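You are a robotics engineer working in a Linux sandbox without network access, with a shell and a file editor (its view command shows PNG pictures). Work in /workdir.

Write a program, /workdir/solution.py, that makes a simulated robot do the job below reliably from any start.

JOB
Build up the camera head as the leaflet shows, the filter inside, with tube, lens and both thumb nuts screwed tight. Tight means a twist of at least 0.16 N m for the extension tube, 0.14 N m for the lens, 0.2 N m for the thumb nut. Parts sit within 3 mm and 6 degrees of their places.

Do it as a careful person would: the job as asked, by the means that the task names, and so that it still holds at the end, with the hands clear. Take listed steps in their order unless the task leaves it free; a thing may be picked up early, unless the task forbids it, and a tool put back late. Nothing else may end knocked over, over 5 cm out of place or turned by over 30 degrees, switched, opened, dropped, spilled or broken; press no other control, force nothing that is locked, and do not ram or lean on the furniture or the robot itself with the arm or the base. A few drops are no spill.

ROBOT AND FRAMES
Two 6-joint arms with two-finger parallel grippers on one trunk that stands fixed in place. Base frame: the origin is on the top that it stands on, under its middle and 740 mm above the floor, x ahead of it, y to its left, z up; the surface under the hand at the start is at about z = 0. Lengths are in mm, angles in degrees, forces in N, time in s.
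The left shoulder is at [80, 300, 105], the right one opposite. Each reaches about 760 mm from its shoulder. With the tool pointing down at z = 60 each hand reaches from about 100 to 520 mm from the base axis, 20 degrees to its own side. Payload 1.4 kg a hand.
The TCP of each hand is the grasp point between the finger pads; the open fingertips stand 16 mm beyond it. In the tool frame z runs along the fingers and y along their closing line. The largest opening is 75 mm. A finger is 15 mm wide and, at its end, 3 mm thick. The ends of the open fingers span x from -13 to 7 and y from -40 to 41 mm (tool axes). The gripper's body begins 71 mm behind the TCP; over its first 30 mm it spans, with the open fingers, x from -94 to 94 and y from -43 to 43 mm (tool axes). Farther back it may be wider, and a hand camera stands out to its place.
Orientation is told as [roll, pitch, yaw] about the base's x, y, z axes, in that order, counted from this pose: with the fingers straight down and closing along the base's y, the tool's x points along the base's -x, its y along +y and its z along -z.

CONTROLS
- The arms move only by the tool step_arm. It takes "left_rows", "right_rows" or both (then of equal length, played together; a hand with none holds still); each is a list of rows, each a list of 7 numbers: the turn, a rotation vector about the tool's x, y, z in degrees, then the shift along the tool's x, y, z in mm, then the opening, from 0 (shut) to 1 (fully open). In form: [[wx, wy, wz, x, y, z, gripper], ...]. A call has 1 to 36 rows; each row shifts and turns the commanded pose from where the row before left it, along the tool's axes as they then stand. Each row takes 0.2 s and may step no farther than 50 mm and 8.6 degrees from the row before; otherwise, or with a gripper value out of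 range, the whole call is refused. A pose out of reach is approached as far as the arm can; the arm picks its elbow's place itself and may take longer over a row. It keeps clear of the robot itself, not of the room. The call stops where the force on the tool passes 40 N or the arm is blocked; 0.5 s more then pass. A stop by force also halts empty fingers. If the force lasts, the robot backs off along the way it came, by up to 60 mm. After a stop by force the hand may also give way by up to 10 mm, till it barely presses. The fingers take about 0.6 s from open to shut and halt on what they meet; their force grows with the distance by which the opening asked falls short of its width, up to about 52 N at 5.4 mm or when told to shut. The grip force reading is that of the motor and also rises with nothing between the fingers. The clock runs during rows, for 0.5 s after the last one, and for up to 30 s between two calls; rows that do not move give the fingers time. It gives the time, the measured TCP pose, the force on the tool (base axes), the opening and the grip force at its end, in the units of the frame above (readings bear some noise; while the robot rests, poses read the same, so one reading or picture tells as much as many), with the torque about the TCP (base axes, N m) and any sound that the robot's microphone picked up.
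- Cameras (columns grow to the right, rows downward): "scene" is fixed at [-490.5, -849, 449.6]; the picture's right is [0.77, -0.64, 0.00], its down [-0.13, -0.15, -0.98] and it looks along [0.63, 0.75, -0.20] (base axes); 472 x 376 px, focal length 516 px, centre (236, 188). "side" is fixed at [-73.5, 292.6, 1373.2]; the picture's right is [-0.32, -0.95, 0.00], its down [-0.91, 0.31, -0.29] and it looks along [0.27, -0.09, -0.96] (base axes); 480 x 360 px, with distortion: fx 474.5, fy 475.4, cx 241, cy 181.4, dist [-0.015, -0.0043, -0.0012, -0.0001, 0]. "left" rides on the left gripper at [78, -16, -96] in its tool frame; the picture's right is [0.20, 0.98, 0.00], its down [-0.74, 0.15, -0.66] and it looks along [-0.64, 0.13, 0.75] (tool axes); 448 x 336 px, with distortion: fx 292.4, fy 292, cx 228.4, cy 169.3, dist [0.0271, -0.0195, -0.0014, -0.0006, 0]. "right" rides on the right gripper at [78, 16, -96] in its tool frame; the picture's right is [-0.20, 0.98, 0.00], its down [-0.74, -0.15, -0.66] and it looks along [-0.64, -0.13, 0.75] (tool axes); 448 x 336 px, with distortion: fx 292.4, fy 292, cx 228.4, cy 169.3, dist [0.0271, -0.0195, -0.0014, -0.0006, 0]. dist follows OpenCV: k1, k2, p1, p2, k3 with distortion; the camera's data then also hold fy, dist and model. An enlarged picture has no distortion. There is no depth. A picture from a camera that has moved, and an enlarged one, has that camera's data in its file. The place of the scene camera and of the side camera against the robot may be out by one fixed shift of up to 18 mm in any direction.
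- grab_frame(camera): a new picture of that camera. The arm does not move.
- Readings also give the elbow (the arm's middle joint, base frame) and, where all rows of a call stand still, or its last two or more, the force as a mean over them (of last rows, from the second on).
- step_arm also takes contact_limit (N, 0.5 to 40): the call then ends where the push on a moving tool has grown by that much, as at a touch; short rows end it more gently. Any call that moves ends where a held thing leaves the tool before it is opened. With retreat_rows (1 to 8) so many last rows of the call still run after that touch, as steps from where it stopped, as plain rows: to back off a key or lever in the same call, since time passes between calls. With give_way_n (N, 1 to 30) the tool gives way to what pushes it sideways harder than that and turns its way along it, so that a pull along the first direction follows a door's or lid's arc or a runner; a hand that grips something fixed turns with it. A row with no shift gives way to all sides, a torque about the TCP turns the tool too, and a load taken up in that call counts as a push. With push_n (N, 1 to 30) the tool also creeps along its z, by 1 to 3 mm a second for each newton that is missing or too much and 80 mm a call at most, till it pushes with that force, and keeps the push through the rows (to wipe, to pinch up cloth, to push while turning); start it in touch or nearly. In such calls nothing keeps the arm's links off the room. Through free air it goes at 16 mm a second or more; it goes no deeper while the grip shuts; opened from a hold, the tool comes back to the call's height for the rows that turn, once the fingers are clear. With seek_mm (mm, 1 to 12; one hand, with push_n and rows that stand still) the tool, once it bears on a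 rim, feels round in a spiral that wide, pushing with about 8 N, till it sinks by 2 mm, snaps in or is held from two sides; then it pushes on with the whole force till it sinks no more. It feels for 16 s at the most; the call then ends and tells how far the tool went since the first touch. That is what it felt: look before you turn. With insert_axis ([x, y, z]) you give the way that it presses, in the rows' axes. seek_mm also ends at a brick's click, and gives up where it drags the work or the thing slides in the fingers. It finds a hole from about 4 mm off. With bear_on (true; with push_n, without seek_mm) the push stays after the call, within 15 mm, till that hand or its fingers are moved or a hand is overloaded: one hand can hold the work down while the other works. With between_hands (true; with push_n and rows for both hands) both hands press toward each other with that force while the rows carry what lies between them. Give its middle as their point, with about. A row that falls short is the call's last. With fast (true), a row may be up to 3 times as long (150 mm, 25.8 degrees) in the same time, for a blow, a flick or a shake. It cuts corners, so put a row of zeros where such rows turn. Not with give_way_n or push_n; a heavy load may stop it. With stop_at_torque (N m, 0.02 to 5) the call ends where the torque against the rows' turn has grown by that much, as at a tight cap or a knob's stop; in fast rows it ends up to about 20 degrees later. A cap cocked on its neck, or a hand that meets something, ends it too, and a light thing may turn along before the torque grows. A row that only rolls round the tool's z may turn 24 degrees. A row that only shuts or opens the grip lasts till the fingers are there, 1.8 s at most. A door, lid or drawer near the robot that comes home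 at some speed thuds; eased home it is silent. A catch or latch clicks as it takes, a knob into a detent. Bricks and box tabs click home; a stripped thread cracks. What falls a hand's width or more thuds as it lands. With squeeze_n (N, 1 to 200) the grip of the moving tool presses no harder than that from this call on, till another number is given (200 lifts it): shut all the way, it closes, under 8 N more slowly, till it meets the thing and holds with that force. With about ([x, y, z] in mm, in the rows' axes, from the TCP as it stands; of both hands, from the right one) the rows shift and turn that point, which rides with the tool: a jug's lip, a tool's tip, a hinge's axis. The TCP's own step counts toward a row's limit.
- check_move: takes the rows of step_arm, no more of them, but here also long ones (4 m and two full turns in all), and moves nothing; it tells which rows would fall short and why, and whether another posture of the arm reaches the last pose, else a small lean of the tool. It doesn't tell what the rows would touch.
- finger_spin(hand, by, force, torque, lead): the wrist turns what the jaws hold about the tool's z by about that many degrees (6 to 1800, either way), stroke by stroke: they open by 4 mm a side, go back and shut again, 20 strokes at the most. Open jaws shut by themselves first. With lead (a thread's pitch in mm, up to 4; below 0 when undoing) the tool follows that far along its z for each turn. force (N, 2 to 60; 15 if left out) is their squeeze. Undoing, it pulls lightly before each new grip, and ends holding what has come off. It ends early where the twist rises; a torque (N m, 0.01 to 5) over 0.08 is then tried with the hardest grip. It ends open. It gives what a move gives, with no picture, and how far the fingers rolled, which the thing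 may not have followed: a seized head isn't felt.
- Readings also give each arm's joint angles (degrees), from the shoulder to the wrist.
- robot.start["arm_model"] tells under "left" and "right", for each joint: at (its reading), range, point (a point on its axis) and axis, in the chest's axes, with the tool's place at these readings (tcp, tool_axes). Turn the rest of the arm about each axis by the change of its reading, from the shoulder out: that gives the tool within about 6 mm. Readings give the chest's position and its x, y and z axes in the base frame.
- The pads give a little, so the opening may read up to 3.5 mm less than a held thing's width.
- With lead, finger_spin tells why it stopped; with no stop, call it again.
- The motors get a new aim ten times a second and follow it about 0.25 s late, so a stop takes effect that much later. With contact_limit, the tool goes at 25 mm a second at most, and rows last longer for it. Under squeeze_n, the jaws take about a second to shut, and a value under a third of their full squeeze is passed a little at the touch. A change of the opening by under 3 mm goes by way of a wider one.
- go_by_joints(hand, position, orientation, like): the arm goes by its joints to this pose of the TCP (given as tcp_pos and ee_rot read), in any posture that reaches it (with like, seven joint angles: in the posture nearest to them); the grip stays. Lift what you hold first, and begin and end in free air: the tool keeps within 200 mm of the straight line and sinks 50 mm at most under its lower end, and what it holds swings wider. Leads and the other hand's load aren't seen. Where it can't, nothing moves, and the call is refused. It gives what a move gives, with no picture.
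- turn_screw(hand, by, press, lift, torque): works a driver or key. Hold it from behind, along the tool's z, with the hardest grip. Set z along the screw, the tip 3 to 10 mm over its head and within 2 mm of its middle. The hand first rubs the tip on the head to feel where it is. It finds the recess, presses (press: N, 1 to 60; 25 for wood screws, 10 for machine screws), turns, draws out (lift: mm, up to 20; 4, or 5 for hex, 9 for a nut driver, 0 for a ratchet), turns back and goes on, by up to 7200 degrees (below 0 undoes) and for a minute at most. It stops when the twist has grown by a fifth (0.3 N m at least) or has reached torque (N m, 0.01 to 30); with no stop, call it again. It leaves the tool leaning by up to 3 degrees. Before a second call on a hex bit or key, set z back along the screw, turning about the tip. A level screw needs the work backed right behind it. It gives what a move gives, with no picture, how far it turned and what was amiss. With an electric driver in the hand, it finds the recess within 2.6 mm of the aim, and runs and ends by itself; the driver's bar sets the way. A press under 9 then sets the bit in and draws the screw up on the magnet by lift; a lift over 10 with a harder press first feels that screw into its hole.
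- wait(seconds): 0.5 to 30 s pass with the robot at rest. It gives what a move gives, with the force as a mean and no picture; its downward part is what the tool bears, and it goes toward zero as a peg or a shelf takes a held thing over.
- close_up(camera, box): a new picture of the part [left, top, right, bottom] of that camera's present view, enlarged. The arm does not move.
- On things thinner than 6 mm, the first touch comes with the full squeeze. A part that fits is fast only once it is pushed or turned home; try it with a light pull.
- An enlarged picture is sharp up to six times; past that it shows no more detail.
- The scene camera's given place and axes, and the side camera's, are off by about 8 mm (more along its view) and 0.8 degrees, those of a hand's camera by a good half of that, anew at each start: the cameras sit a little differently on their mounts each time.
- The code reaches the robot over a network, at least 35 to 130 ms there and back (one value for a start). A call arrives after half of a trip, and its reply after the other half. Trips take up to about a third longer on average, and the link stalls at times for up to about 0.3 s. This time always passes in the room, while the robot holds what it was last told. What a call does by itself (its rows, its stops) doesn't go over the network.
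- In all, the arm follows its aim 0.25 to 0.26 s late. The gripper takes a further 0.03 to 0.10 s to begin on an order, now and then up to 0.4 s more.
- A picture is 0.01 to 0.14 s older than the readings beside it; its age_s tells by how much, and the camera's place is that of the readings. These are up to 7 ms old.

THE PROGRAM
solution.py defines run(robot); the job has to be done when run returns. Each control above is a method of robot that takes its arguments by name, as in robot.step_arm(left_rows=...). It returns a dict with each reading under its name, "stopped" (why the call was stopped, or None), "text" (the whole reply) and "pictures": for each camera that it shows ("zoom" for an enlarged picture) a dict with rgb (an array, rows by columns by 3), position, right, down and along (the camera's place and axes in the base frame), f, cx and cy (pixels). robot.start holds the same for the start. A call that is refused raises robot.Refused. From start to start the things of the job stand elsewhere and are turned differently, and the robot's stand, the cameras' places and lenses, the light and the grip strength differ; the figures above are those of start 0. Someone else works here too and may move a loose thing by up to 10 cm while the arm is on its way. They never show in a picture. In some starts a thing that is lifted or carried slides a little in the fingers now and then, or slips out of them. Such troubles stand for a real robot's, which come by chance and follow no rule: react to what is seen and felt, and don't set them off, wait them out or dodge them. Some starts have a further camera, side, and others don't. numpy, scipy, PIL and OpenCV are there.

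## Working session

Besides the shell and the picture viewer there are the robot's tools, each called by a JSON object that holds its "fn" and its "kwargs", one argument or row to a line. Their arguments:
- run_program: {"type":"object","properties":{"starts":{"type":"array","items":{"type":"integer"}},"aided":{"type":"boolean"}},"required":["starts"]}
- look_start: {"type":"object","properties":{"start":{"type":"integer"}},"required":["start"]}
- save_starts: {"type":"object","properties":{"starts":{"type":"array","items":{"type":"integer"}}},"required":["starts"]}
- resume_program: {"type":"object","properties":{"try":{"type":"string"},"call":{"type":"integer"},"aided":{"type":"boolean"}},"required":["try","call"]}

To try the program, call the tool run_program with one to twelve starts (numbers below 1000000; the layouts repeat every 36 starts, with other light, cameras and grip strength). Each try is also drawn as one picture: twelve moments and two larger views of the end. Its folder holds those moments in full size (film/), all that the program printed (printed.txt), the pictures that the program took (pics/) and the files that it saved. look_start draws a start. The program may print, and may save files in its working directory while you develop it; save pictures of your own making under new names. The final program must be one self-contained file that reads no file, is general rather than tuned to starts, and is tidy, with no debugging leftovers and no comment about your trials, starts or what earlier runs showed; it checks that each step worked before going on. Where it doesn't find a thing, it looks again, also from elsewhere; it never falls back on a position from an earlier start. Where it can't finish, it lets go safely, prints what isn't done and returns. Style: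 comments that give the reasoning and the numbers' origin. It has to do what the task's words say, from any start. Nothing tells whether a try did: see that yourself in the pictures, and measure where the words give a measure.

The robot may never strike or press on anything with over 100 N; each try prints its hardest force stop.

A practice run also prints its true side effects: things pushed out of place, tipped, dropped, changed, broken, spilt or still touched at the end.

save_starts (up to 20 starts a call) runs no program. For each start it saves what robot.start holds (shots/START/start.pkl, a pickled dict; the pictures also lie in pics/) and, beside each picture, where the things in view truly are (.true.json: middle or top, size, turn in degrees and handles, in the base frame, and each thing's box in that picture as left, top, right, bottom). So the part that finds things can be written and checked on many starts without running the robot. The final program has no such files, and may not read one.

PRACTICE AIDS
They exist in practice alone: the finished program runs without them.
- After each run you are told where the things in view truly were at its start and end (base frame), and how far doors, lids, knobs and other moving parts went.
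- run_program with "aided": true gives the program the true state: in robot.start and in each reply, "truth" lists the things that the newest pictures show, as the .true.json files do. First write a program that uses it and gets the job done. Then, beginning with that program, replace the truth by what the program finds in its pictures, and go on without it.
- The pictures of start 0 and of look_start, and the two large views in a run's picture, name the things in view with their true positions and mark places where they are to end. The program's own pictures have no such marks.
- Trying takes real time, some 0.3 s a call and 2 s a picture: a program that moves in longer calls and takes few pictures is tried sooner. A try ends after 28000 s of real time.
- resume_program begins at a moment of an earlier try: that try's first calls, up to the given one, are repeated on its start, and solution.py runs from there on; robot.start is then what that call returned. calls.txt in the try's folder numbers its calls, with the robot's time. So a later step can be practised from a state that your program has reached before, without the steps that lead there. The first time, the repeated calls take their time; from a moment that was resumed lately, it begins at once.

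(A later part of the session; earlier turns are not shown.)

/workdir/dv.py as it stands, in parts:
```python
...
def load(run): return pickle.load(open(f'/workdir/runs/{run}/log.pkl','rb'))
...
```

```bash
cd /workdir; cat src/g_plan.py; sed -n 1,110p src/b_edges.py
```

```text
from f_see import *  #DEV


# ----------------------------------------------------------------------------
# Choosing grips. A part is taken across its diameter. The tool may lean about
# the closing line, as the wrist can't hold it upright when it is high or far out.
# With a lean of 50 degrees or more, a part that lies can be set down standing.
# ----------------------------------------------------------------------------
PAD = np.array([0.5, 0.0, 12.0])   # middle of the pads just behind the fingertips, in the tool's frame
SPINS = np.arange(0, 360, 10)
HOVER = 45.0   # from so high over its grip a part is in full view, and clear of the fingers
LOOSE = 7.0    # by so much the jaws open to let go: enough for an aim 3 mm off, yet they pass between the studs


@dataclass(eq=False)
class Seat:
    """Where a part goes. Heights are counted from there."""
    kind: Kind
    pose: np.ndarray     # in the camera base's frame
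    entry: float = 0.0   # here the part first meets its rim or stud
    inside: float = 9.0  # below this it has surely gone in
    rest: float = 0.0    # this far it can be lowered in the fingers
    twist: float = 0.0   # N m that make it tight, if it is screwed


@dataclass
class Plan:
    hand: Hand
    seat: Seat
    grip: np.ndarray   # the tool in the part's frame
    opening: float
    hover: float       # from this height the hand comes down, and so far it lifts
    aside: np.ndarray  # the shift that frees the part for lifting
    end: np.ndarray    # the tool's pose with the part seated
    worth: float


class HemmedIn(Trouble):
    """No hand has the room or the reach that a step needs."""


def grip(height, spin, lean):
    """The tool's pose in a part's frame, with the pads on its axis at that height.

    A leaning fingertip's corner reaches lower, so it is set higher by as much.
    """
    R = about(2, spin) @ about(1, -np.asarray(lean)) @ TOOL_DOWN
    return frame(R, np.multiply.outer(height + 1.5 * abs(np.sin(np.radians(2 * lean))), UP) - R @ PAD)


def upward(*lifts):
    return np.outer(lifts, UP)


def lowest(part):
    return apply(part.pose, part.shape.corners)[:, 2].min()


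def levelled(pose, point):
    """A part's pose, set upright or level about a point if it is within the 3 degrees that a tilt is measured to."""
    axis = pose[:3, 2]
    true = max(UP, -UP, about(2, heading(axis))[:, 0], key=lambda way: way @ axis)
    return turned_about(pose, turn_onto(axis, true), point) if angle_between(axis, true) < 3 else pose


def way_aside(cell, part):
    """The least shift after which a part on the bench can rise past the base's plate and what is built on it."""
    overhead = [thing for thing in cell.things if thing is cell.base or thing.on_base is not None]
    swept = apply(part.pose, part.shape.skin) + upward(*range(14, 130, 4))[:, None]
    for length in range(0, 61, 6) if lowest(part) < PLATE_TOP / 2 else ():
        shifts = length * about(2, range(0, 360, 30 if length else 360))[:, :, 0]
        room = [min(thing.distance(swept + shift).min() for thing in overhead) for shift in shifts]
        if max(room) > 8:
            return shifts[np.argmax(room)]
    return np.zeros(3)


def ease(hand, tools, shifts, gap, part):
    """How well the hand can stand round a part, at these shifts from each tool pose; below 0 if it can't.

    Clearance counts up to 12 mm, distance from the joint stops up to 15 degrees.
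    Where nothing else will do, the soft arm may just brush a thing.
    """
    flat = tools.reshape(-1, 4, 4)
    q = np.array([hand.postures(shifted(flat, shift)) for shift in shifts])
    margin = np.minimum(hand.margin(q), np.nan_to_num(q[..., 2]) - 22).min(axis=0)   # at 14 degrees the elbow is straight
    room, usable = np.full(len(flat), 12.0), margin > 2
    balls = gripper_balls(hand.name, round(gap))
    # Over the bench, the gripper needs more room the farther from its tips, for an error in its lean.
    heights = apply(flat, balls[:, :3])[..., 2] - balls[:, 3] - 0.04 * (FINGER_END - balls[:, 2])
    usable &= heights.min(axis=1) + shifts[:, 2].min() > 0.5
    for shifted_q in q:
        if usable.any():
            room[usable] = np.minimum(room[usable], hand.clearance(shifted_q[usable], gap, [part], bench=False))
            usable &= room > -1.5
    worth = np.sqrt(room.clip(0, 12) / 12) + 0.2 * room.clip(None, 0) + 0.5 * np.sqrt(margin.clip(0, 15) / 15)
    for tool in hand.shunned:
        alike = np.einsum("nij,ij->n", flat[:, :3, :3], tool[:3, :3]) > 1 + 2 * np.cos(np.radians(25))
        worth -= 0.4 * (alike & (np.linalg.norm(flat[:, :3, 3] - tool[:3, 3], axis=1) < 30))
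    return np.where(usable, worth, -9).reshape(tools.shape[:-2])


def plan_strokes(hand, part, seat):
    """The longest free stroke round a part on its thread: its worth, the lean, and the spins from start to end."""
    spins, leans, kind, best = np.arange(0, 360, 4), np.arange(-40, 46, 5), part.kind, (0, None, None)
    tools = hand.cell.base.pose @ seat.pose @ grip(kind.grip_height, spins, leans[:, None])
    free = ease(hand, tools, upward(0, seat.rest + 1), kind.width + LOOSE, part) > 1.0
    way_in = ease(hand, tools, upward(15, 30, HOVER) + seat.rest * UP, kind.width + LOOSE, part) > 0.7
    for lean, row, entries in zip(leans, free, way_in):
        for first in np.nonzero(row & ~np.roll(row, 1))[0]:
            count = np.argmin(np.roll(row, -first)) - 1
            middle, span = spins[first] + 2 * count, min(4 * count, 160)
            worth = span * (1 - 0.012 * abs(lean)) * np.roll(entries, -first)[count // 2]
            if worth > best[0]:
                best = worth, lean, middle + np.linspace(span / 2, -span / 2, 2 * int(span / 16) + 3)
    return best


def hidden_from(hand, tools, part, pose):
    """How much of a part at that pose the hand's camera can't see, for one pose of the tool or each of many."""
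    near = [thing for thing in hand.cell.things if thing is not part and thing.distance(pose[:3, 3]) < 100]
    eyes = apply(tools, camera_mount(hand.name)[:3, 3])
    return hidden_share([hand.cell.base] + near, apply(pose, part.shape.corners[::3]) + 2 * UP, eyes)


def ease_at(hand, part, seat, ends):
    """How well the hand can lower a part to its seat, for each of the tool's poses there. Upright and in full view is best."""
    lifts = upward(*np.linspace(seat.rest + 3, seat.entry + 20, int(seat.entry / 25) + 2))
    lean = np.degrees(np.arccos(np.clip(-ends[..., 2, 2], -1, 1)))
    worth = ease(hand, ends, lifts, part.kind.width + LOOSE, part) - 0.007 * lean
    for lift, weight in zip(upward(seat.entry, 0), (0.4, 0.25)):
        worth -= weight * np.sqrt(hidden_from(hand, shifted(ends, lift), part, shifted(hand.cell.base.pose @ seat.pose, lift)))
    # Seen nearly along its axis, a part's rims merge, the lens's many rings soonest, and its tilt and height are misread.
    sight = unit(apply(ends, camera_mount(hand.name)[:3, 3]) - apply(hand.cell.base.pose @ seat.pose, part.shape.middle))
    worth -= 0.15 * (elevation(sight) > (66 if part.kind is CAMERA_LENS else 78))
    if part.kind is RED_FILTER and seat.entry:
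        # It has least play and stands out least from the fingers, so its height there must be seen well.
        # A flat view or a steep one doesn't show that, and a second grip is the lesser risk.
        worth -= 0.8 * (lean > 23) + 0.45 * (ends[..., 2, 0] > np.sin(np.radians(12)))
    return worth


def plan_move(hand, part, seats):
    """For each seat, the best way for that hand to bring the part there."""
    kind = part.kind
    leans = np.arange(-65, 66, 5) if part.pose[2, 2] > 0.8 else np.arange(-180, 180, 5)
    height = kind.grip_height
    if part.pose[2, 2] < -0.8:   # pads that are less than 9 mm over the bench leave the tool little room to lean
        height = min(height, kind.shape.corners[:, 2].max() - 9)
    elif part.pose[2, 2] < 0.8:   # held far from its middle, a lying part would droop
        height = min(height, kind.shape.middle[2] + 2)
    grips = grip(height, SPINS, leans[:, None])
    aside = way_aside(hand.cell, part)
    # Where there's little room the jaws open less, or the hand also stays lower: opening, hover, and what that costs.
    ways = [(min(kind.width + 16, WIDEST), HOVER, 0), (kind.width + LOOSE, HOVER, 0.15), (kind.width + LOOSE, 22, 0.4)]
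    taking = []
    for opening, hover, cost in ways:
        lifts = upward(*np.linspace(12, hover, int(hover / 25) + 2))
        shifts = np.unique(np.vstack([upward(0), lifts, lifts + aside]), axis=0)
        taking.append(ease(hand, part.pose @ grips, shifts, opening, part) - cost)
    taking[0] = np.minimum(taking[0], taking[1] + ways[1][2])   # as they shut, the jaws pass the narrower opening
    taking = np.array(taking) - 0.5 * hidden_from(hand, part.pose @ grips, part, part.pose)
    plans = []
    for seat in seats:
        ends = hand.cell.base.pose @ seat.pose @ grips
        worth = taking.max(axis=0)[:, :, None] + ease_at(hand, part, seat, ends)[:, None, :]
        if kind is RING_LIGHT:   # it fits two ways round only, and is held best square to its arms
            worth -= 9 * ((SPINS[:, None] - SPINS) % 180 != 0) + 9 * (abs(wrap(SPINS, 180)) > 45) + 0.004 * abs(wrap(SPINS, 180))
        lean, take, put = np.unravel_index(worth.argmax(), worth.shape)
        opening, hover, _ = ways[taking[:, lean, take].argmax()]
        plans.append(Plan(hand, seat, grips[lean, take], opening, hover, aside, ends[lean, put], worth.max()))
    return plans


def spare_places(cell, part, hands):
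    """Places on the bench with room round them, and within easy reach of these hands."""
    others = [thing for thing in cell.things if thing is not part]
    room = np.minimum(room_on_map(others, 5), room_on_map(others, PLATE_TOP)) - part.shape.reach
    strain = sum(((np.linalg.norm(MAP - FOOT[hand.name][:2], axis=-1) - 350) / 130) ** 2 for hand in hands)
    in_front = (MAP[..., 0] > 130) & (abs(MAP[..., 1]) < 400)
    score = np.where(in_front & (room > 20), np.minimum(room, 90) / 25 - strain, -9)
    return [np.r_[MAP[row, column], 0] for value, row, column in peaks(score, 3, 50) if value > -9]


def stop_at(cell, kind, place, yaw=0, tilt=0):
    """A seat on the bench."""
    return Seat(kind, inv(cell.base.pose) @ resting(kind, about(2, yaw) @ about(1, tilt), place))


def plan_next(cell, part, seat):
    """The next move toward the seat: right there if a hand can, else upright to a better place on the bench.

    A part that can't be stood up as it is gets laid on its side first, its top toward the robot;
    one that is upside down may be let go 10 degrees short of that, from where it settles on its rim.
    """
    def best(plans):
        return max(plans, key=lambda plan: plan.worth)

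    part.pose = levelled(part.pose, part.middle)
    part.pose = shifted(part.pose, max(-lowest(part), 0) * UP)   # it only seems sunk into the bench
    plans = [plan_move(hand, part, [seat])[0] for hand in cell.hands]
    for tilt, hands in product((0, 90, 100), [cell.hands] + [[hand] for hand in cell.hands]):
        if best(plans).worth > (2.0 if not tilt and len(hands) > 1 else 0.6):   # a move with room to spare is worth 3
            break
        yaws = (120, 180, 240) if tilt or part.kind is RING_LIGHT else (0,)
        stops = [stop_at(cell, part.kind, place, yaw, tilt) for place in spare_places(cell, part, hands) for yaw in yaws]
        for stop, *firsts in zip(stops, *(plan_move(hand, part, stops) for hand in hands)):
            first, there = best(firsts), Thing(part.shape, cell.base.pose @ stop.pose, part.kind)
            if first.worth - 0.6 > max(best(plans).worth, 0):
                goals = [seat, stop_at(cell, part.kind, there.middle)] if tilt else [seat]
                second = best(plan for hand in cell.hands for plan in plan_move(hand, there, goals))
                first.worth = min(first.worth, second.worth) - 0.6   # a second grip has to be worth its risk
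                plans.append(first)
    note('plans', [(p.hand.name, round(p.worth, 2)) for p in plans])  #DEV
    if best(plans).worth < 0:
        raise HemmedIn(f"no hand can move the {part.kind.name}")
    return best(plans)
from a_kin import *  #DEV
from functools import cached_property
from itertools import product
from scipy.spatial import ConvexHull


# ----------------------------------------------------------------------------
# Measuring poses in pictures: the edges of a known shape are projected and
# drawn onto the edges that the picture shows.
# ----------------------------------------------------------------------------
EDGE_BINS = 12
FAINT_EDGE, CLEAR_EDGE = 2.5, 9.0   # grey levels a pixel; grain stays under the first


class Picture:
    """An undistorted picture. Points are given in the camera's frame."""

    def __init__(self, data):
        self.rgb = np.ascontiguousarray(data["rgb"], dtype=np.uint8)
        self.f = float(data["f"])
        self.centre = np.array([data["cx"], data["cy"]]) - 0.5
        self.size = np.array(self.rgb.shape[1::-1])

    def project(self, points):
        return points[..., :2] / np.maximum(points[..., 2:], 1.0) * self.f + self.centre

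    def ray(self, pixels):
        xy = (np.asarray(pixels, float) - self.centre) / self.f
        return unit(np.concatenate([xy, np.ones(xy.shape[:-1] + (1,))], axis=-1))

    def contains(self, pixels, border=3):
        return ((pixels >= border) & (pixels <= self.size - 1 - border)).all(axis=-1)

    @cached_property
    def smooth(self):
        return cv2.GaussianBlur(self.rgb.astype(np.float32), (0, 0), 0.8)

    @cached_property
    def edge_distances(self):
        """For each direction, how far every pixel is from an edge that runs that way."""
        gx = cv2.Sobel(self.smooth, cv2.CV_32F, 1, 0)
        gy = cv2.Sobel(self.smooth, cv2.CV_32F, 0, 1)
        edges = cv2.Canny(gx.astype(np.int16), gy.astype(np.int16), 16, 32, L2gradient=True) > 0
        way = np.arctan2(2 * (gx * gy).sum(2), (gx * gx - gy * gy).sum(2)) * EDGE_BINS / (2 * np.pi)
        return np.array([cv2.distanceTransform((~(edges & (abs(wrap(way - k, EDGE_BINS)) < 1.1))).astype(np.uint8),
                                               cv2.DIST_L2, 3).clip(0, 99) for k in range(EDGE_BINS)])

    def colours(self, pixels):
        grid = pixels.reshape(len(pixels), -1, 2).astype(np.float32)
        found = cv2.remap(self.smooth, grid, None, cv2.INTER_LINEAR, borderMode=cv2.BORDER_REPLICATE)
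        return found.reshape(pixels.shape[:-1] + (3,))

    def nearest_edges(self, pixels, normals, reach):
        """Along each normal: the offset of the likeliest edge, and how clear it is (0 to 1)."""
        steps = np.arange(-np.ceil(2 * reach) - 2, np.ceil(2 * reach) + 2.1)
        line = pixels[:, None] + steps[:, None] * normals[:, None]
        along = 1.5 * (normals[:, ::-1] * [1, -1])[:, None]
        before, here, after = self.colours(line - along), self.colours(line), self.colours(line + along)
        mean = (before + here + after) / 3
        slope = np.linalg.norm(mean[:, 2:] - mean[:, :-2], axis=2) / 2
        crossing = np.linalg.norm(after - before, axis=2)[:, 2:-2] / 3
        a, b, c = slope[:, :-2], slope[:, 1:-1], slope[:, 2:]
        peak = (b >= a) & (b > c) & (b > FAINT_EDGE) & (crossing < 0.5 * b + 1)
        offset = steps[2:-2] + 0.5 * (a - c) / np.minimum(a - 2 * b + c, -1e-6) * peak
        best = np.argmax(peak * np.sqrt(np.minimum(b, 40)) * np.exp(-0.5 * (offset / reach) ** 2), axis=1)
        pick = np.arange(len(pixels)), best
        return offset[pick], peak[pick] * np.minimum(b[pick] / CLEAR_EDGE, 1)


class Shape:
    """A rigid thing with z up.

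    Its body is made of rounds (x, y, bore radius, radius, z0, z1), blocks (x0, y0,
    z0, x1, y1, z1) and hulls (corner points). The edges that pictures show of it are
    circles (x, y, radius, z), sides of cylinders (x, y, radius, z0, z1) and lines.
    """

    def __init__(self, rounds=(), blocks=(), hulls=(), circles=(), sides=(), lines=()):
        self.rounds, self.blocks = list(rounds), list(blocks)
        self.hulls = [ConvexHull(corners).equations for corners in hulls]
        self.circles, self.sides, self.lines = list(circles), list(sides), list(lines)
        rim = about(2, np.arange(0, 360, 22.5))[:, :, 0]
        self.pieces = [np.vstack([(x, y, z) + r * rim for z in (z0, z1)]) for x, y, _, r, z0, z1 in rounds]
        self.pieces += [list(product(*zip(b[:3], b[3:]))) for b in blocks] + list(hulls)
        self.corners = np.vstack(self.pieces)
        self.middle = (self.corners.min(0) + self.corners.max(0)) / 2
        self.reach = np.linalg.norm(self.corners - self.middle, axis=1).max()

    @cached_property
    def skin(self):
        """Points a few mm apart on the body's surface."""
        low, high = self.corners.min(0), self.corners.max(0)
        grid = np.array(list(product(*(np.linspace(a, b, int((b - a) / 7) + 2) for a, b in zip(low, high)))))
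        return np.vstack([self.corners, grid[abs(self.distance(grid) + 1.5) < 2]])

    def edges(self, eye, step):
        """Points about step apart on the edges in sight from eye, with their directions."""
        points, ways = [], []
        for x, y, r, z in self.circles:
            a = np.linspace(0, 2 * np.pi, max(10, int(2 * np.pi * r / step)), endpoint=False)
            points.append(np.c_[x + r * np.cos(a), y + r * np.sin(a), z + 0 * a])
            ways.append(np.c_[-np.sin(a), np.cos(a), 0 * a])
        lines = list(self.lines)
        for x, y, r, z0, z1 in self.sides:
            away = np.hypot(eye[0] - x, eye[1] - y)
            for sign in (-1, 1) if away > 1.05 * r else ():
                a = np.arctan2(eye[1] - y, eye[0] - x) + sign * np.arccos(r / away)
                lines.append([(x + r * np.cos(a), y + r * np.sin(a), z) for z in (z0, z1)])
        for a, b in np.array(lines, float):
            n = max(2, int(np.linalg.norm(np.cross(b - a, unit(eye - a))) / step))
```

```bash
cd /workdir; cat > t58.py <<'E'
import json,glob,collections
import numpy as np
D=collections.defaultdict(lambda: collections.defaultdict(set))
for f in sorted(glob.glob('shots/*/pics/*.true.json')):
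    s=int(f.split('/')[1]); j=json.load(open(f))
    items=j if isinstance(j,list) else j.get('things',j)
    for t in items:
        D[s][t['name']].add((*t['centre'],t['yaw']))
for s in sorted(D):
    d=D[s]
    parts=np.array([p for n in ('red filter','spacer','thumb nut','lens','extension tube','ring light') for p in d[n]])
    b=list(d['box of nitrile gloves'])
    near=None
    if b:
        rel=abs(parts[:,:2]-b[0][:2])-(61,108)
        near=np.linalg.norm(rel.clip(0),axis=1).min().round()
    print(s,'box',b,'leaflet',list(d['leaflet']),'x',parts[:,0].min(),parts[:,0].max(),'y',parts[:,1].min(),parts[:,1].max(),'near',near)
E
python3 t58.py; sed -n 110,150p src/b_edges.py; cat dry.py | head -80
```

```text
0 box [] leaflet [(646.0, 62.0, 133.0, -97.0)] x 182.0 492.0 y -29.0 453.0 near None
1 box [(690.0, 380.0, 33.0, -86.0)] leaflet [(671.0, -200.0, 133.0, -87.0)] x 249.0 513.0 y -432.0 158.0 near 317.0
2 box [(690.0, 480.0, 33.0, -86.0)] leaflet [(667.0, 11.0, 133.0, -95.0)] x 207.0 491.0 y -416.0 257.0 near 180.0
3 box [(690.0, 580.0, 33.0, -86.0)] leaflet [(653.0, 66.0, 133.0, -81.0)] x 254.0 434.0 y -296.0 261.0 near 391.0
4 box [(640.0, 430.0, 33.0, -86.0)] leaflet [(608.0, -24.0, 133.0, -84.0)] x 189.0 442.0 y -392.0 111.0 near 269.0
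5 box [(690.0, 580.0, 33.0, -86.0)] leaflet [(647.0, -43.0, 133.0, -91.0)] x 134.0 484.0 y -138.0 186.0 near 326.0
6 box [(640.0, 530.0, 33.0, -86.0)] leaflet [(618.0, 79.0, 133.0, -92.0)] x 159.0 424.0 y -252.0 210.0 near 363.0
7 box [(690.0, 480.0, 33.0, -86.0)] leaflet [(629.0, -162.0, 133.0, -102.0)] x 210.0 450.0 y -404.0 312.0 near 293.0
8 box [] leaflet [(677.0, 183.0, 133.0, -90.0)] x 224.0 541.0 y -185.0 558.0 near None
9 box [(690.0, 480.0, 33.0, -86.0)] leaflet [(646.0, -61.0, 133.0, -94.0)] x 158.0 509.0 y -230.0 344.0 near 272.0
10 box [(690.0, 480.0, 33.0, -86.0)] leaflet [(635.0, -148.0, 133.0, -95.0)] x 234.0 470.0 y -335.0 163.0 near 276.0
11 box [] leaflet [(662.0, 295.0, 133.0, -83.0)] x 208.0 499.0 y -45.0 414.0 near None
12 box [(690.0, 580.0, 33.0, -86.0)] leaflet [(662.0, 113.0, 133.0, -97.0)] x 235.0 517.0 y -178.0 306.0 near 211.0
13 box [(640.0, 530.0, 33.0, -86.0)] leaflet [(606.0, -107.0, 133.0, -98.0)] x 169.0 424.0 y -320.0 92.0 near 405.0
14 box [(690.0, 480.0, 33.0, -86.0)] leaflet [(642.0, -175.0, 133.0, -94.0)] x 221.0 540.0 y -342.0 308.0 near 110.0
15 box [(640.0, 630.0, 33.0, -86.0)] leaflet [(529.0, 123.0, 133.0, -89.0)] x 114.0 440.0 y -193.0 437.0 near 397.0
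16 box [(640.0, 630.0, 33.0, -86.0)] leaflet [(605.0, 131.0, 133.0, -90.0)] x 156.0 441.0 y -124.0 338.0 near 230.0
17 box [] leaflet [] x 203.0 431.0 y -136.0 589.0 near None
18 box [(690.0, 480.0, 33.0, -86.0)] leaflet [(660.0, -123.0, 133.0, -96.0)] x 114.0 484.0 y -264.0 305.0 near 290.0
19 box [(590.0, 580.0, 33.0, -86.0)] leaflet [(550.0, 84.0, 133.0, -85.0)] x 138.0 393.0 y -67.0 277.0 near 241.0
20 box [(590.0, 680.0, 33.0, -86.0)] leaflet [(544.0, 51.0, 133.0, -88.0)] x 114.0 419.0 y 42.0 559.0 near 168.0
21 box [(690.0, 380.0, 33.0, -86.0)] leaflet [(632.0, -146.0, 133.0, -87.0)] x 178.0 483.0 y -332.0 115.0 near 401.0
22 box [(690.0, 480.0, 33.0, -86.0)] leaflet [(651.0, 63.0, 133.0, -96.0)] x 146.0 467.0 y -272.0 262.0 near 196.0
23 box [] leaflet [(637.0, 69.0, 133.0, -91.0)] x 157.0 494.0 y -42.0 295.0 near None
24 box [] leaflet [(647.0, 240.0, 133.0, -88.0)] x 213.0 495.0 y -74.0 511.0 near None
25 box [(690.0, 380.0, 33.0, -86.0)] leaflet [(619.0, -139.0, 133.0, -90.0)] x 195.0 473.0 y -337.0 204.0 near 220.0
26 box [(640.0, 430.0, 33.0, -86.0)] leaflet [(586.0, -41.0, 133.0, -96.0)] x 59.0 432.0 y -357.0 254.0 near 174.0
27 box [(690.0, 480.0, 33.0, -86.0)] leaflet [(652.0, -8.0, 133.0, -93.0)] x 139.0 482.0 y -295.0 250.0 near 224.0
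28 box [] leaflet [(620.0, 129.0, 133.0, -89.0)] x 147.0 632.0 y 59.0 555.0 near None
29 box [(690.0, 480.0, 33.0, -86.0)] leaflet [(610.0, -44.0, 133.0, -85.0)] x 214.0 573.0 y -270.0 213.0 near 169.0
30 box [] leaflet [(593.0, -49.0, 133.0, -143.0)] x 2.0 540.0 y 31.0 453.0 near None
31 box [(640.0, 630.0, 33.0, -86.0)] leaflet [(570.0, 15.0, 133.0, -95.0)] x 133.0 377.0 y -92.0 380.0 near 265.0
32 box [(640.0, 530.0, 33.0, -86.0)] leaflet [(580.0, -29.0, 133.0, -86.0)] x 135.0 440.0 y -280.0 185.0 near 393.0
33 box [(690.0, 380.0, 33.0, -86.0)] leaflet [(644.0, -121.0, 133.0, -82.0)] x 156.0 535.0 y -498.0 186.0 near 132.0
34 box [(690.0, 480.0, 33.0, -86.0)] leaflet [(654.0, -3.0, 133.0, -89.0)] x 124.0 497.0 y -337.0 212.0 near 209.0
35 box [] leaflet [(656.0, 326.0, 133.0, -87.0)] x 237.0 525.0 y -125.0 450.0 near None
            n = max(2, int(np.linalg.norm(np.cross(b - a, unit(eye - a))) / step))
            points.append(a + (np.arange(n)[:, None] + 0.5) / n * (b - a))
            ways.append(np.tile(unit(b - a), (n, 1)))
        points, ways = np.vstack(points), np.vstack(ways)
        seen = ~self.hides(points, eye)
        return points[seen], ways[seen]

    def hides(self, points, eye, grow=-0.25):
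        """Whether the body, grown by that many mm, lies between each point and the eye."""
        d = eye - points
        d = np.where(abs(d) < 1e-9, 1e-9, d)
        hidden = np.zeros(len(points), bool)
        if not (np.linalg.norm(np.cross(self.middle - points, unit(d)), axis=1) < self.reach + 2 * abs(grow)).any():
            return hidden
        flat = (d[:, :2] ** 2).sum(1)
        for x, y, bore, r, z0, z1 in self.rounds:
            t0, t1 = (z0 - grow - points[:, 2]) / d[:, 2], (z1 + grow - points[:, 2]) / d[:, 2]
            t0, t1 = np.maximum(np.minimum(t0, t1), 0), np.minimum(np.maximum(t0, t1), 1)
            p = points[:, :2] - (x, y)
            closest = np.clip(-(p * d[:, :2]).sum(1) / flat, t0, t1)
            r0, r1, least = (np.hypot(*(p + t[:, None] * d[:, :2]).T) for t in (t0, t1, closest))
            hidden |= (t1 > t0) & (least < r + grow) & (np.maximum(r0, r1) > bore - grow)
        for block in np.array(self.blocks, float):
            t0, t1 = (block[:3] - grow - points) / d, (block[3:] + grow - points) / d
            hidden |= np.maximum(np.minimum(t0, t1).max(1), 0) < np.minimum(np.maximum(t0, t1).min(1), 1)
        for faces in self.hulls:
            height, rate = points @ faces[:, :3].T + faces[:, 3] - grow, d @ faces[:, :3].T
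            t = -height / np.where(abs(rate) < 1e-9, 1e-9, rate)
            hidden |= np.where(rate < 0, t, 0).max(1) < np.where(rate >= 0, t, 1).min(1)
        return hidden

    def distance(self, points):
        """How far points are from the body; bores count as filled."""
        x, y, z = np.moveaxis(points, -1, 0)
        gaps = [(np.hypot(x - cx, y - cy) - r, np.maximum(z0 - z, z - z1)) for cx, cy, _, r, z0, z1 in self.rounds]
        gaps += [(np.maximum(b[0] - x, x - b[3]), np.maximum(b[1] - y, y - b[4]), np.maximum(b[2] - z, z - b[5]))
                 for b in self.blocks]
        found = [np.linalg.norm(np.maximum(g, 0), axis=0) + np.minimum(np.max(g, axis=0), 0) for g in gaps]
        return np.min(found + [(points @ faces[:, :3].T + faces[:, 3]).max(-1) for faces in self.hulls], axis=0)


"""dry.py seed layouts... : plans the whole job from the true layout, with random joint offsets (-m: parts moved at random)"""
from off import *
from layouts import things as truth
import time
BASES=pickle.load(open('bases.pkl','rb'))
KINDS={'extension tube':EXTENSION_TUBE,'lens':CAMERA_LENS,'red filter':RED_FILTER,'ring light':RING_LIGHT,'spacer':ORANGE_SPACER,'thumb nut':THUMB_NUT}
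def make(s,rng,move=False):
    cell=Cell(Fake());cell.unmapped.clear();b=cell.belief
    for h in cell.hands:
        h.q=PARKED;h.gap=75;b.x[b.slots[h.name,'zero']]=rng.normal(size=6)*[1.2,.4,.5,2.5,1.8,2]
    x,y,a=BASES[s];x=round((x-20)/50)*50+20;y=round(y/50)*50;b.restart('base',frame(about(2,a),(x,y,0)),[1]*6);cell.base=Thing(BASE,b.pose('base'));cell.things.append(cell.base)
    for t in truth(s):
        c=np.array(t['centre']);sh={'leaflet':LEAFLET,'light rest':REST,'optics board':BOARD}.get(t['name'])
        if sh: cell.things.append(Thing(sh,frame(about(2,t['yaw']),c*(1,1,0))))
        elif t['name'] in KINDS:
            k=KINDS[t['name']];R=about(2,t['yaw'])@about(1,t['tilt']);cell.things.append(Thing(k.shape,frame(R,c-R@k.shape.middle),k))
    F=pickle.load(open('found.pkl','rb')).get(s)
    if F and s!=6:
        b.restart('base',F[0][1],[1]*6);cell.refresh()
        K={k.name:k for k in KINDS.values()};cell.things[4:]=[Thing(globals()[n],p,K.get(k)) for n,p,k in F[1:] if n!='CARTON']
        if sum(t.kind is THUMB_NUT for t in cell.things)<2: cell.things.append(Thing(NUT,frame(p=(419,-100,0)),THUMB_NUT))
    for t in cell.things:
        while move and t.kind:
            P=resting(t.kind,about(2,rng.uniform(0,360)),t.middle+about(2,rng.uniform(0,360))[:,0]*rng.uniform(30,100));pts=apply(P,t.shape.skin)
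            if min(o.distance(pts).min() for o in cell.things if o is not t)>5 and min(np.linalg.norm((P[:3,3]-f)[:2]) for f in FOOT.values())<590: t.pose=P;break
    return cell
def dry_bring(job,part,seat,out):
    cell=job.cell
    for _ in range(6):
        if is_seated(part,seat,cell): return
        p=plan_next(cell,part,seat);lean=np.degrees(np.arctan2(p.grip[2,0],-p.grip[2,2]))
        out.append(f"{part.kind.name.split()[-1][:3]}{p.hand.name[0].upper()}{-lean:.0f}:{p.worth:.1f}"+('' if p.seat in STEPS else '>')+(f'~{np.linalg.norm(p.aside):.0f}' if p.aside.any() else ''))
        part.pose=p.end@inv(p.grip)
    raise Trouble('loop')
if __name__=='__main__':
  a=[x for x in sys.argv[1:] if x[0]!='-']
  for s in map(int,a[1:]):
    cell=make(s,np.random.default_rng([s,int(a[0])]),'-m' in sys.argv);job=Job.__new__(Job);job.cell=cell;out=[];t=time.time()
    job.bring=lambda part,seat:dry_bring(job,part,seat,out)
    for seat in STEPS:
        part=job.choose(seat)
        for k in range(4):
            try:
                if k: job.make_room(part)
                job.bring(part,seat)
                if seat.twist:
                    w=max((plan_strokes(h,part,seat) for h in cell.hands),key=lambda o:o[0])
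                    if not w[0]: raise HemmedIn('strokes')
                    if w[0]<60 or abs(w[1])>25: out.append(f'[{w[1]},{np.ptp(w[2]):.0f}]')
                break
            except Trouble as e: out.append(f'!!{e} {part.middle.round()}')
        part.on_base=seat.pose;cell.refresh()
    if '-q' not in sys.argv or any('!' in o for o in out): print(s,f'{time.time()-t:.0f}s',' '.join(out),flush=True)
```

```bash
cd /workdir; cat off.py; cat t48.py; cat exp/none.py; cat build.py
```

```text
"""offline harness: everything of the dev build in this namespace"""
from dv import *
from see import runof,picof,draw
import re
for f in sorted(glob.glob('/workdir/src/[a-z]_*.py')):
    exec(compile(re.sub(r'from [a-z]_\w+ import \*.*','',open(f).read()),f,'exec'))
if 'run' not in globals(): run=None
exec(open('/workdir/exp/hook.py').read())
class Fake:
    Refused=RuntimeError
    def __init__(s): s.start=pickle.load(open('/workdir/shots/0/start.pkl','rb'))
    def close_up(s,**k): return {'pictures':{'zoom':s.next}}
def logof(r): return load(runof(r))
def cell_at(L,name=None,n=None):
    e=[e for e in L if 'state' in e and (e.get('name')==name if name else e['n']<=n)][-1]
    return restore(Fake(),e['state'])
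def view_of(cell,e):
    for h,(q,gap,*_) in zip(cell.hands,e['state']['hands']): h.q,h.gap=q,gap
    cell.robot.next=picof(e);_LOG.append({});_N[0]=e['n']
    return View(cell.hands[e['args']['camera']=='right'])
def shots(L): return {e['n']:e for e in L if e['call']=='close_up'}
def notes(clear=True):
    print('\n'.join(_TXT));_TXT.clear()
shape_name=_shape_name
TXT=_TXT
# false positives of the propped search: all failed CHECK pictures
from off import *
import off,sys,time
off.sight_part=lambda *a:True
for d in sorted(sum((glob.glob(f'runs/{r}*') for r in sys.argv[1:]),[])):
    N=open(d+'/notes.txt').read();L=None
    for m in re.finditer(r'\[(\d+) \d+s\] CHECK ([a-z ]+) \[(.*?)\] (left|right)',N):
        n=int(m[1])+1;kind=next(k for k in (RED_FILTER,EXTENSION_TUBE,CAMERA_LENS,ORANGE_SPACER,RING_LIGHT,THUMB_NUT) if k.name==m[2])
        if re.search(rf'fit {n+1} \w+ {shape_name(kind.shape)} ',N): continue
        L=L or logof(d[5:]);e=shots(L)[n];c=cell_at(L,n=n);view_of(c,e);t=time.time()
        th=recognise(c.hands[m[4]=='right'],kind,np.array(m[3].split(),float));TXT.clear()
        print(d[5:],n,kind.name,'-' if th is None else ('FOUND',th.middle.round(),round(angle_between(th.pose[:3,2],UP))),round(time.time()-t,1),flush=True)

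"""build.py [exp/file.py]  -> solution.py ; without an argument builds the final program"""
import sys,glob,re
dev=sys.argv[1:]
imports=[];body=[]
for f in sorted(glob.glob('/workdir/src/[a-z]_*.py')):
    part=[]
    for line in open(f):
        if re.match(r'from [a-z]_\w+ import \*',line): continue
        if line.rstrip().endswith('#DEV') and not dev: continue
        if re.match(r'(from \S+ )?import ',line): imports.append(line); continue
        part.append(line)
    body.append(''.join(part).strip('\n')+'\n')
froms={};plain=set()
for l in imports:
    m=re.match(r'from (\S+) import (.*)',l)
    if m: froms.setdefault(m[1],set()).update(x.strip() for x in m[2].split(','))
    else: plain.add(l)
F=lambda ms:''.join(f"from {m} import {', '.join(sorted(froms[m]))}\n" for m in sorted(ms))
head=F(m for m in froms if not m.startswith('scipy'))+'\n'+''.join(sorted(plain))+F(m for m in froms if m.startswith('scipy'))
try: doc=open('/workdir/src/header.txt').read()
except FileNotFoundError: doc=''
text=doc+head+'\n'+'\n\n'.join(body)
if dev: text+=''.join('\n\n'+open(f).read() for f in dev+['/workdir/exp/hook.py'])
open('/workdir/solution.py','w').write(text)
compile(text,'solution.py','exec');print(len(text.splitlines()),'lines')
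```

```bash
cd /workdir; cat exp/hook.py; cat ed.py; grep -n "unmapped" src/*.py *.py | grep -v "final_\|solution" | head -20; grep -l CARTON bak_src_*/*.py | head
```

```text
# ---- development hook: records calls, fits and notes
import pickle as _pickle, time as _time, traceback as _tb
np.set_printoptions(precision=2,suppress=True,linewidth=200)
_LOG=[];_TXT=[];_N=[0];_CLOCK=[0];_CELL=[]
def _shape_name(s):
    return next((k for k,v in globals().items() if v is s and k.isupper()),'fingers')
def note(*a):
    _TXT.append(f'[{_N[0]} {_CLOCK[0]:.0f}s] '+' '.join(f'{x:.2f}' if isinstance(x,(float,np.floating)) else str(x) for x in a))
class _Rec:
    def __init__(s,robot): s._r=robot; s.start=robot.start; s.Refused=robot.Refused
    def __getattr__(s,name):
        def f(**k):
            try: r=getattr(s._r,name)(**k)
            except s.Refused as e: note('REFUSED',name,e); raise
            _N[0]+=1;_CLOCK[0]=r.get('clock',_CLOCK[0])
            d={a:b for a,b in r.items() if a!='pictures'}
            d['pictures']={c:{a:b for a,b in p.items() if a!='rgb'}|{'jpg':cv2.imencode('.jpg',np.asarray(p['rgb'])[...,::-1],[cv2.IMWRITE_JPEG_QUALITY,97,cv2.IMWRITE_JPEG_SAMPLING_FACTOR,cv2.IMWRITE_JPEG_SAMPLING_FACTOR_444])[1]} for c,p in r.get('pictures',{}).items()}
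            _LOG.append(dict(n=_N[0],call=name,args=k,reply=d))
            if r.get('stopped'): note('STOPPED',r['stopped'])
            for line in r.get('text','').splitlines():
                if any(w in line.lower() for w in ('sound','heard','thud','crack','click','out of reach')): note('SOUND',line[:200])
            return r
        return f
def _wrap(cls,name,after):
    old=getattr(cls,name)
    def f(self,*a,**k):
        r=old(self,*a,**k); after(self,r,*a,**k); return r
    setattr(cls,name,f)
def _state(cell):
    b=cell.belief
    return dict(x=b.x.copy(),nominal=dict(b.nominal),things=[(_shape_name(t.shape),t.pose,t.kind and t.kind.name,t.on_base) for t in cell.things],hands=[(h.q,h.gap,h.aim,h.opening,cell.things.index(h.load) if h.load else None) for h in cell.hands])
def _view(self,r,*a,**k):
    self.n=_N[0]; _LOG[-1].update(camera=self.camera,state=_state(self.hand.cell),fits=[]); self.entry=_LOG[-1]
def _measure(self,fit,thing,*a,**k):
    P=self.camera@fit.pose
    self.entry['fits'].append((_shape_name(thing.shape),fit.pose,fit.score,fit.count,fit.information))
    note('   fit',self.n,self.hand.name,_shape_name(thing.shape),fit.score,fit.count,'at',P[:3,3].round(1),'tilt',angle_between(P[:3,2],UP),'moved',(P[:3,3]-thing.pose[:3,3]).round(1))
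_wrap(View,'__init__',_view);_wrap(View,'measure',_measure)
_wrap(Belief,'learn',lambda s,r,*a,**k: _TXT.__setitem__(-1,_TXT[-1]+f' | learn {r} chi {s.last_surprise:.0f}') if _TXT else None)
_wrap(Cell,'__init__',lambda s,r,*a: _CELL.append(s))
def checkpoint(name):
    c=_CELL[-1]; _LOG.append(dict(n=_N[0],call='checkpoint',name=name,state=_state(c)|dict(cov=c.belief.covariance.copy()))); note('CHECKPOINT',name)
def restore(robot,state):
    cell=Cell(robot);b=cell.belief;b.x=state['x'].copy();b.nominal=dict(state['nominal'])
    if 'cov' in state: b.covariance=state['cov'].copy()
    kinds={k.name:k for k in globals().values() if isinstance(k,Kind)}
    cell.things=[]
    for name,pose,kind,on in state['things']:
        t=Thing(globals().get(name,POLE),pose,kinds.get(kind));t.on_base=on;cell.things.append(t)
        if name=='BASE': cell.base=t
    for h,(q,gap,aim,op,load) in zip(cell.hands,state['hands']):
        h.q,h.gap,h.aim,h.opening,h.load=q,gap,aim,op,(cell.things[load] if load is not None else None)
    return cell
def resume(robot,run,name):
    e=[e for e in _pickle.load(open(f'/workdir/runs/{run}/log.pkl','rb')) if e['call']=='checkpoint' and e['name']==name][-1]
    _N[0]=e['n'];return restore(robot,e['state'])
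_run=run
def run(robot):
    t=_time.time();c=_time.process_time();note('begin')
    try: _run(_Rec(robot))
    except Exception: note(_tb.format_exc()); print(_tb.format_exc()[-900:])
    note('end real',_time.time()-t,'cpu',_time.process_time()-c); print(_TXT[-1])
    _pickle.dump(_LOG,open('log.pkl','wb')); open('notes.txt','w').write('\n'.join(_TXT)+'\n')
def rep(f,*pairs):
    p=f if '/' in f else __import__('glob').glob(f'/workdir/src/{f}_*.py')[0]
    s=open(p).read()
    for a,b in zip(pairs[::2],pairs[1::2]):
        if isinstance(a,tuple):
            assert s.count(a[0])==1,(s.count(a[0]),a[0]); i=s.index(a[0]); j=s.index(a[1],i+1) if a[1] else len(s); s=s[:i]+b+s[j:]
        else:
            assert s.count(a)==1,(s.count(a),a); s=s.replace(a,b)
    open(p,'w').write(s)
src/e_hand.py:50:        self.unmapped = [Thing(Shape(blocks=[(120, -900, 0, 900, 900, 110), (400, -900, 0, 900, 900, 250)]), frame())]
src/e_hand.py:138:        for thing, berth in [(t, 0) for t in self.cell.things + self.cell.unmapped] + [(t, BERTH) for t in self.other.bodies()]:
src/f_see.py:316:        self.cell.unmapped.clear()
dry.py:8:    cell=Cell(Fake());cell.unmapped.clear();b=cell.belief
t25.py:4:    cell=cell_at(logof(r),'found');cell.unmapped.clear()
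t26.py:2:cell=cell_at(logof('019_start3'),'found');cell.unmapped.clear()
t27.py:2:L=logof('021_start109');cell=cell_at(L,'done 0');cell.unmapped.clear()
t30.py:3:    L=logof(r);cell=cell_at(L,'mapped');cell.unmapped.clear();sv=Survey(cell);sv.views=sweep_of(L,cell)
t31.py:5:    cell=cell_at(L,n=n);cell.unmapped.clear()
t34.py:4:    L=logof(r);cell=cell_at(L,n=n);cell.unmapped.clear()
t51.py:3:    L=logof(r);cell=cell_at(L,ck);cell.unmapped.clear()
t52.py:5:    cell=restore(Fake(),S[n]['state']);cell.unmapped.clear();h=next(h for h in cell.hands if h.load)
t54.py:2:L=logof('028_start244');cell=cell_at(L,'done 3');cell.unmapped.clear()
t55.py:5:    cell=cell_at(L,n=n+3 if i==2 else n);cell.unmapped.clear()
bak_src_1/c_shapes.py
bak_src_1/f_see.py
bak_src_2/c_shapes.py
bak_src_2/f_see.py
bak_src_3/c_shapes.py
bak_src_3/f_see.py
```

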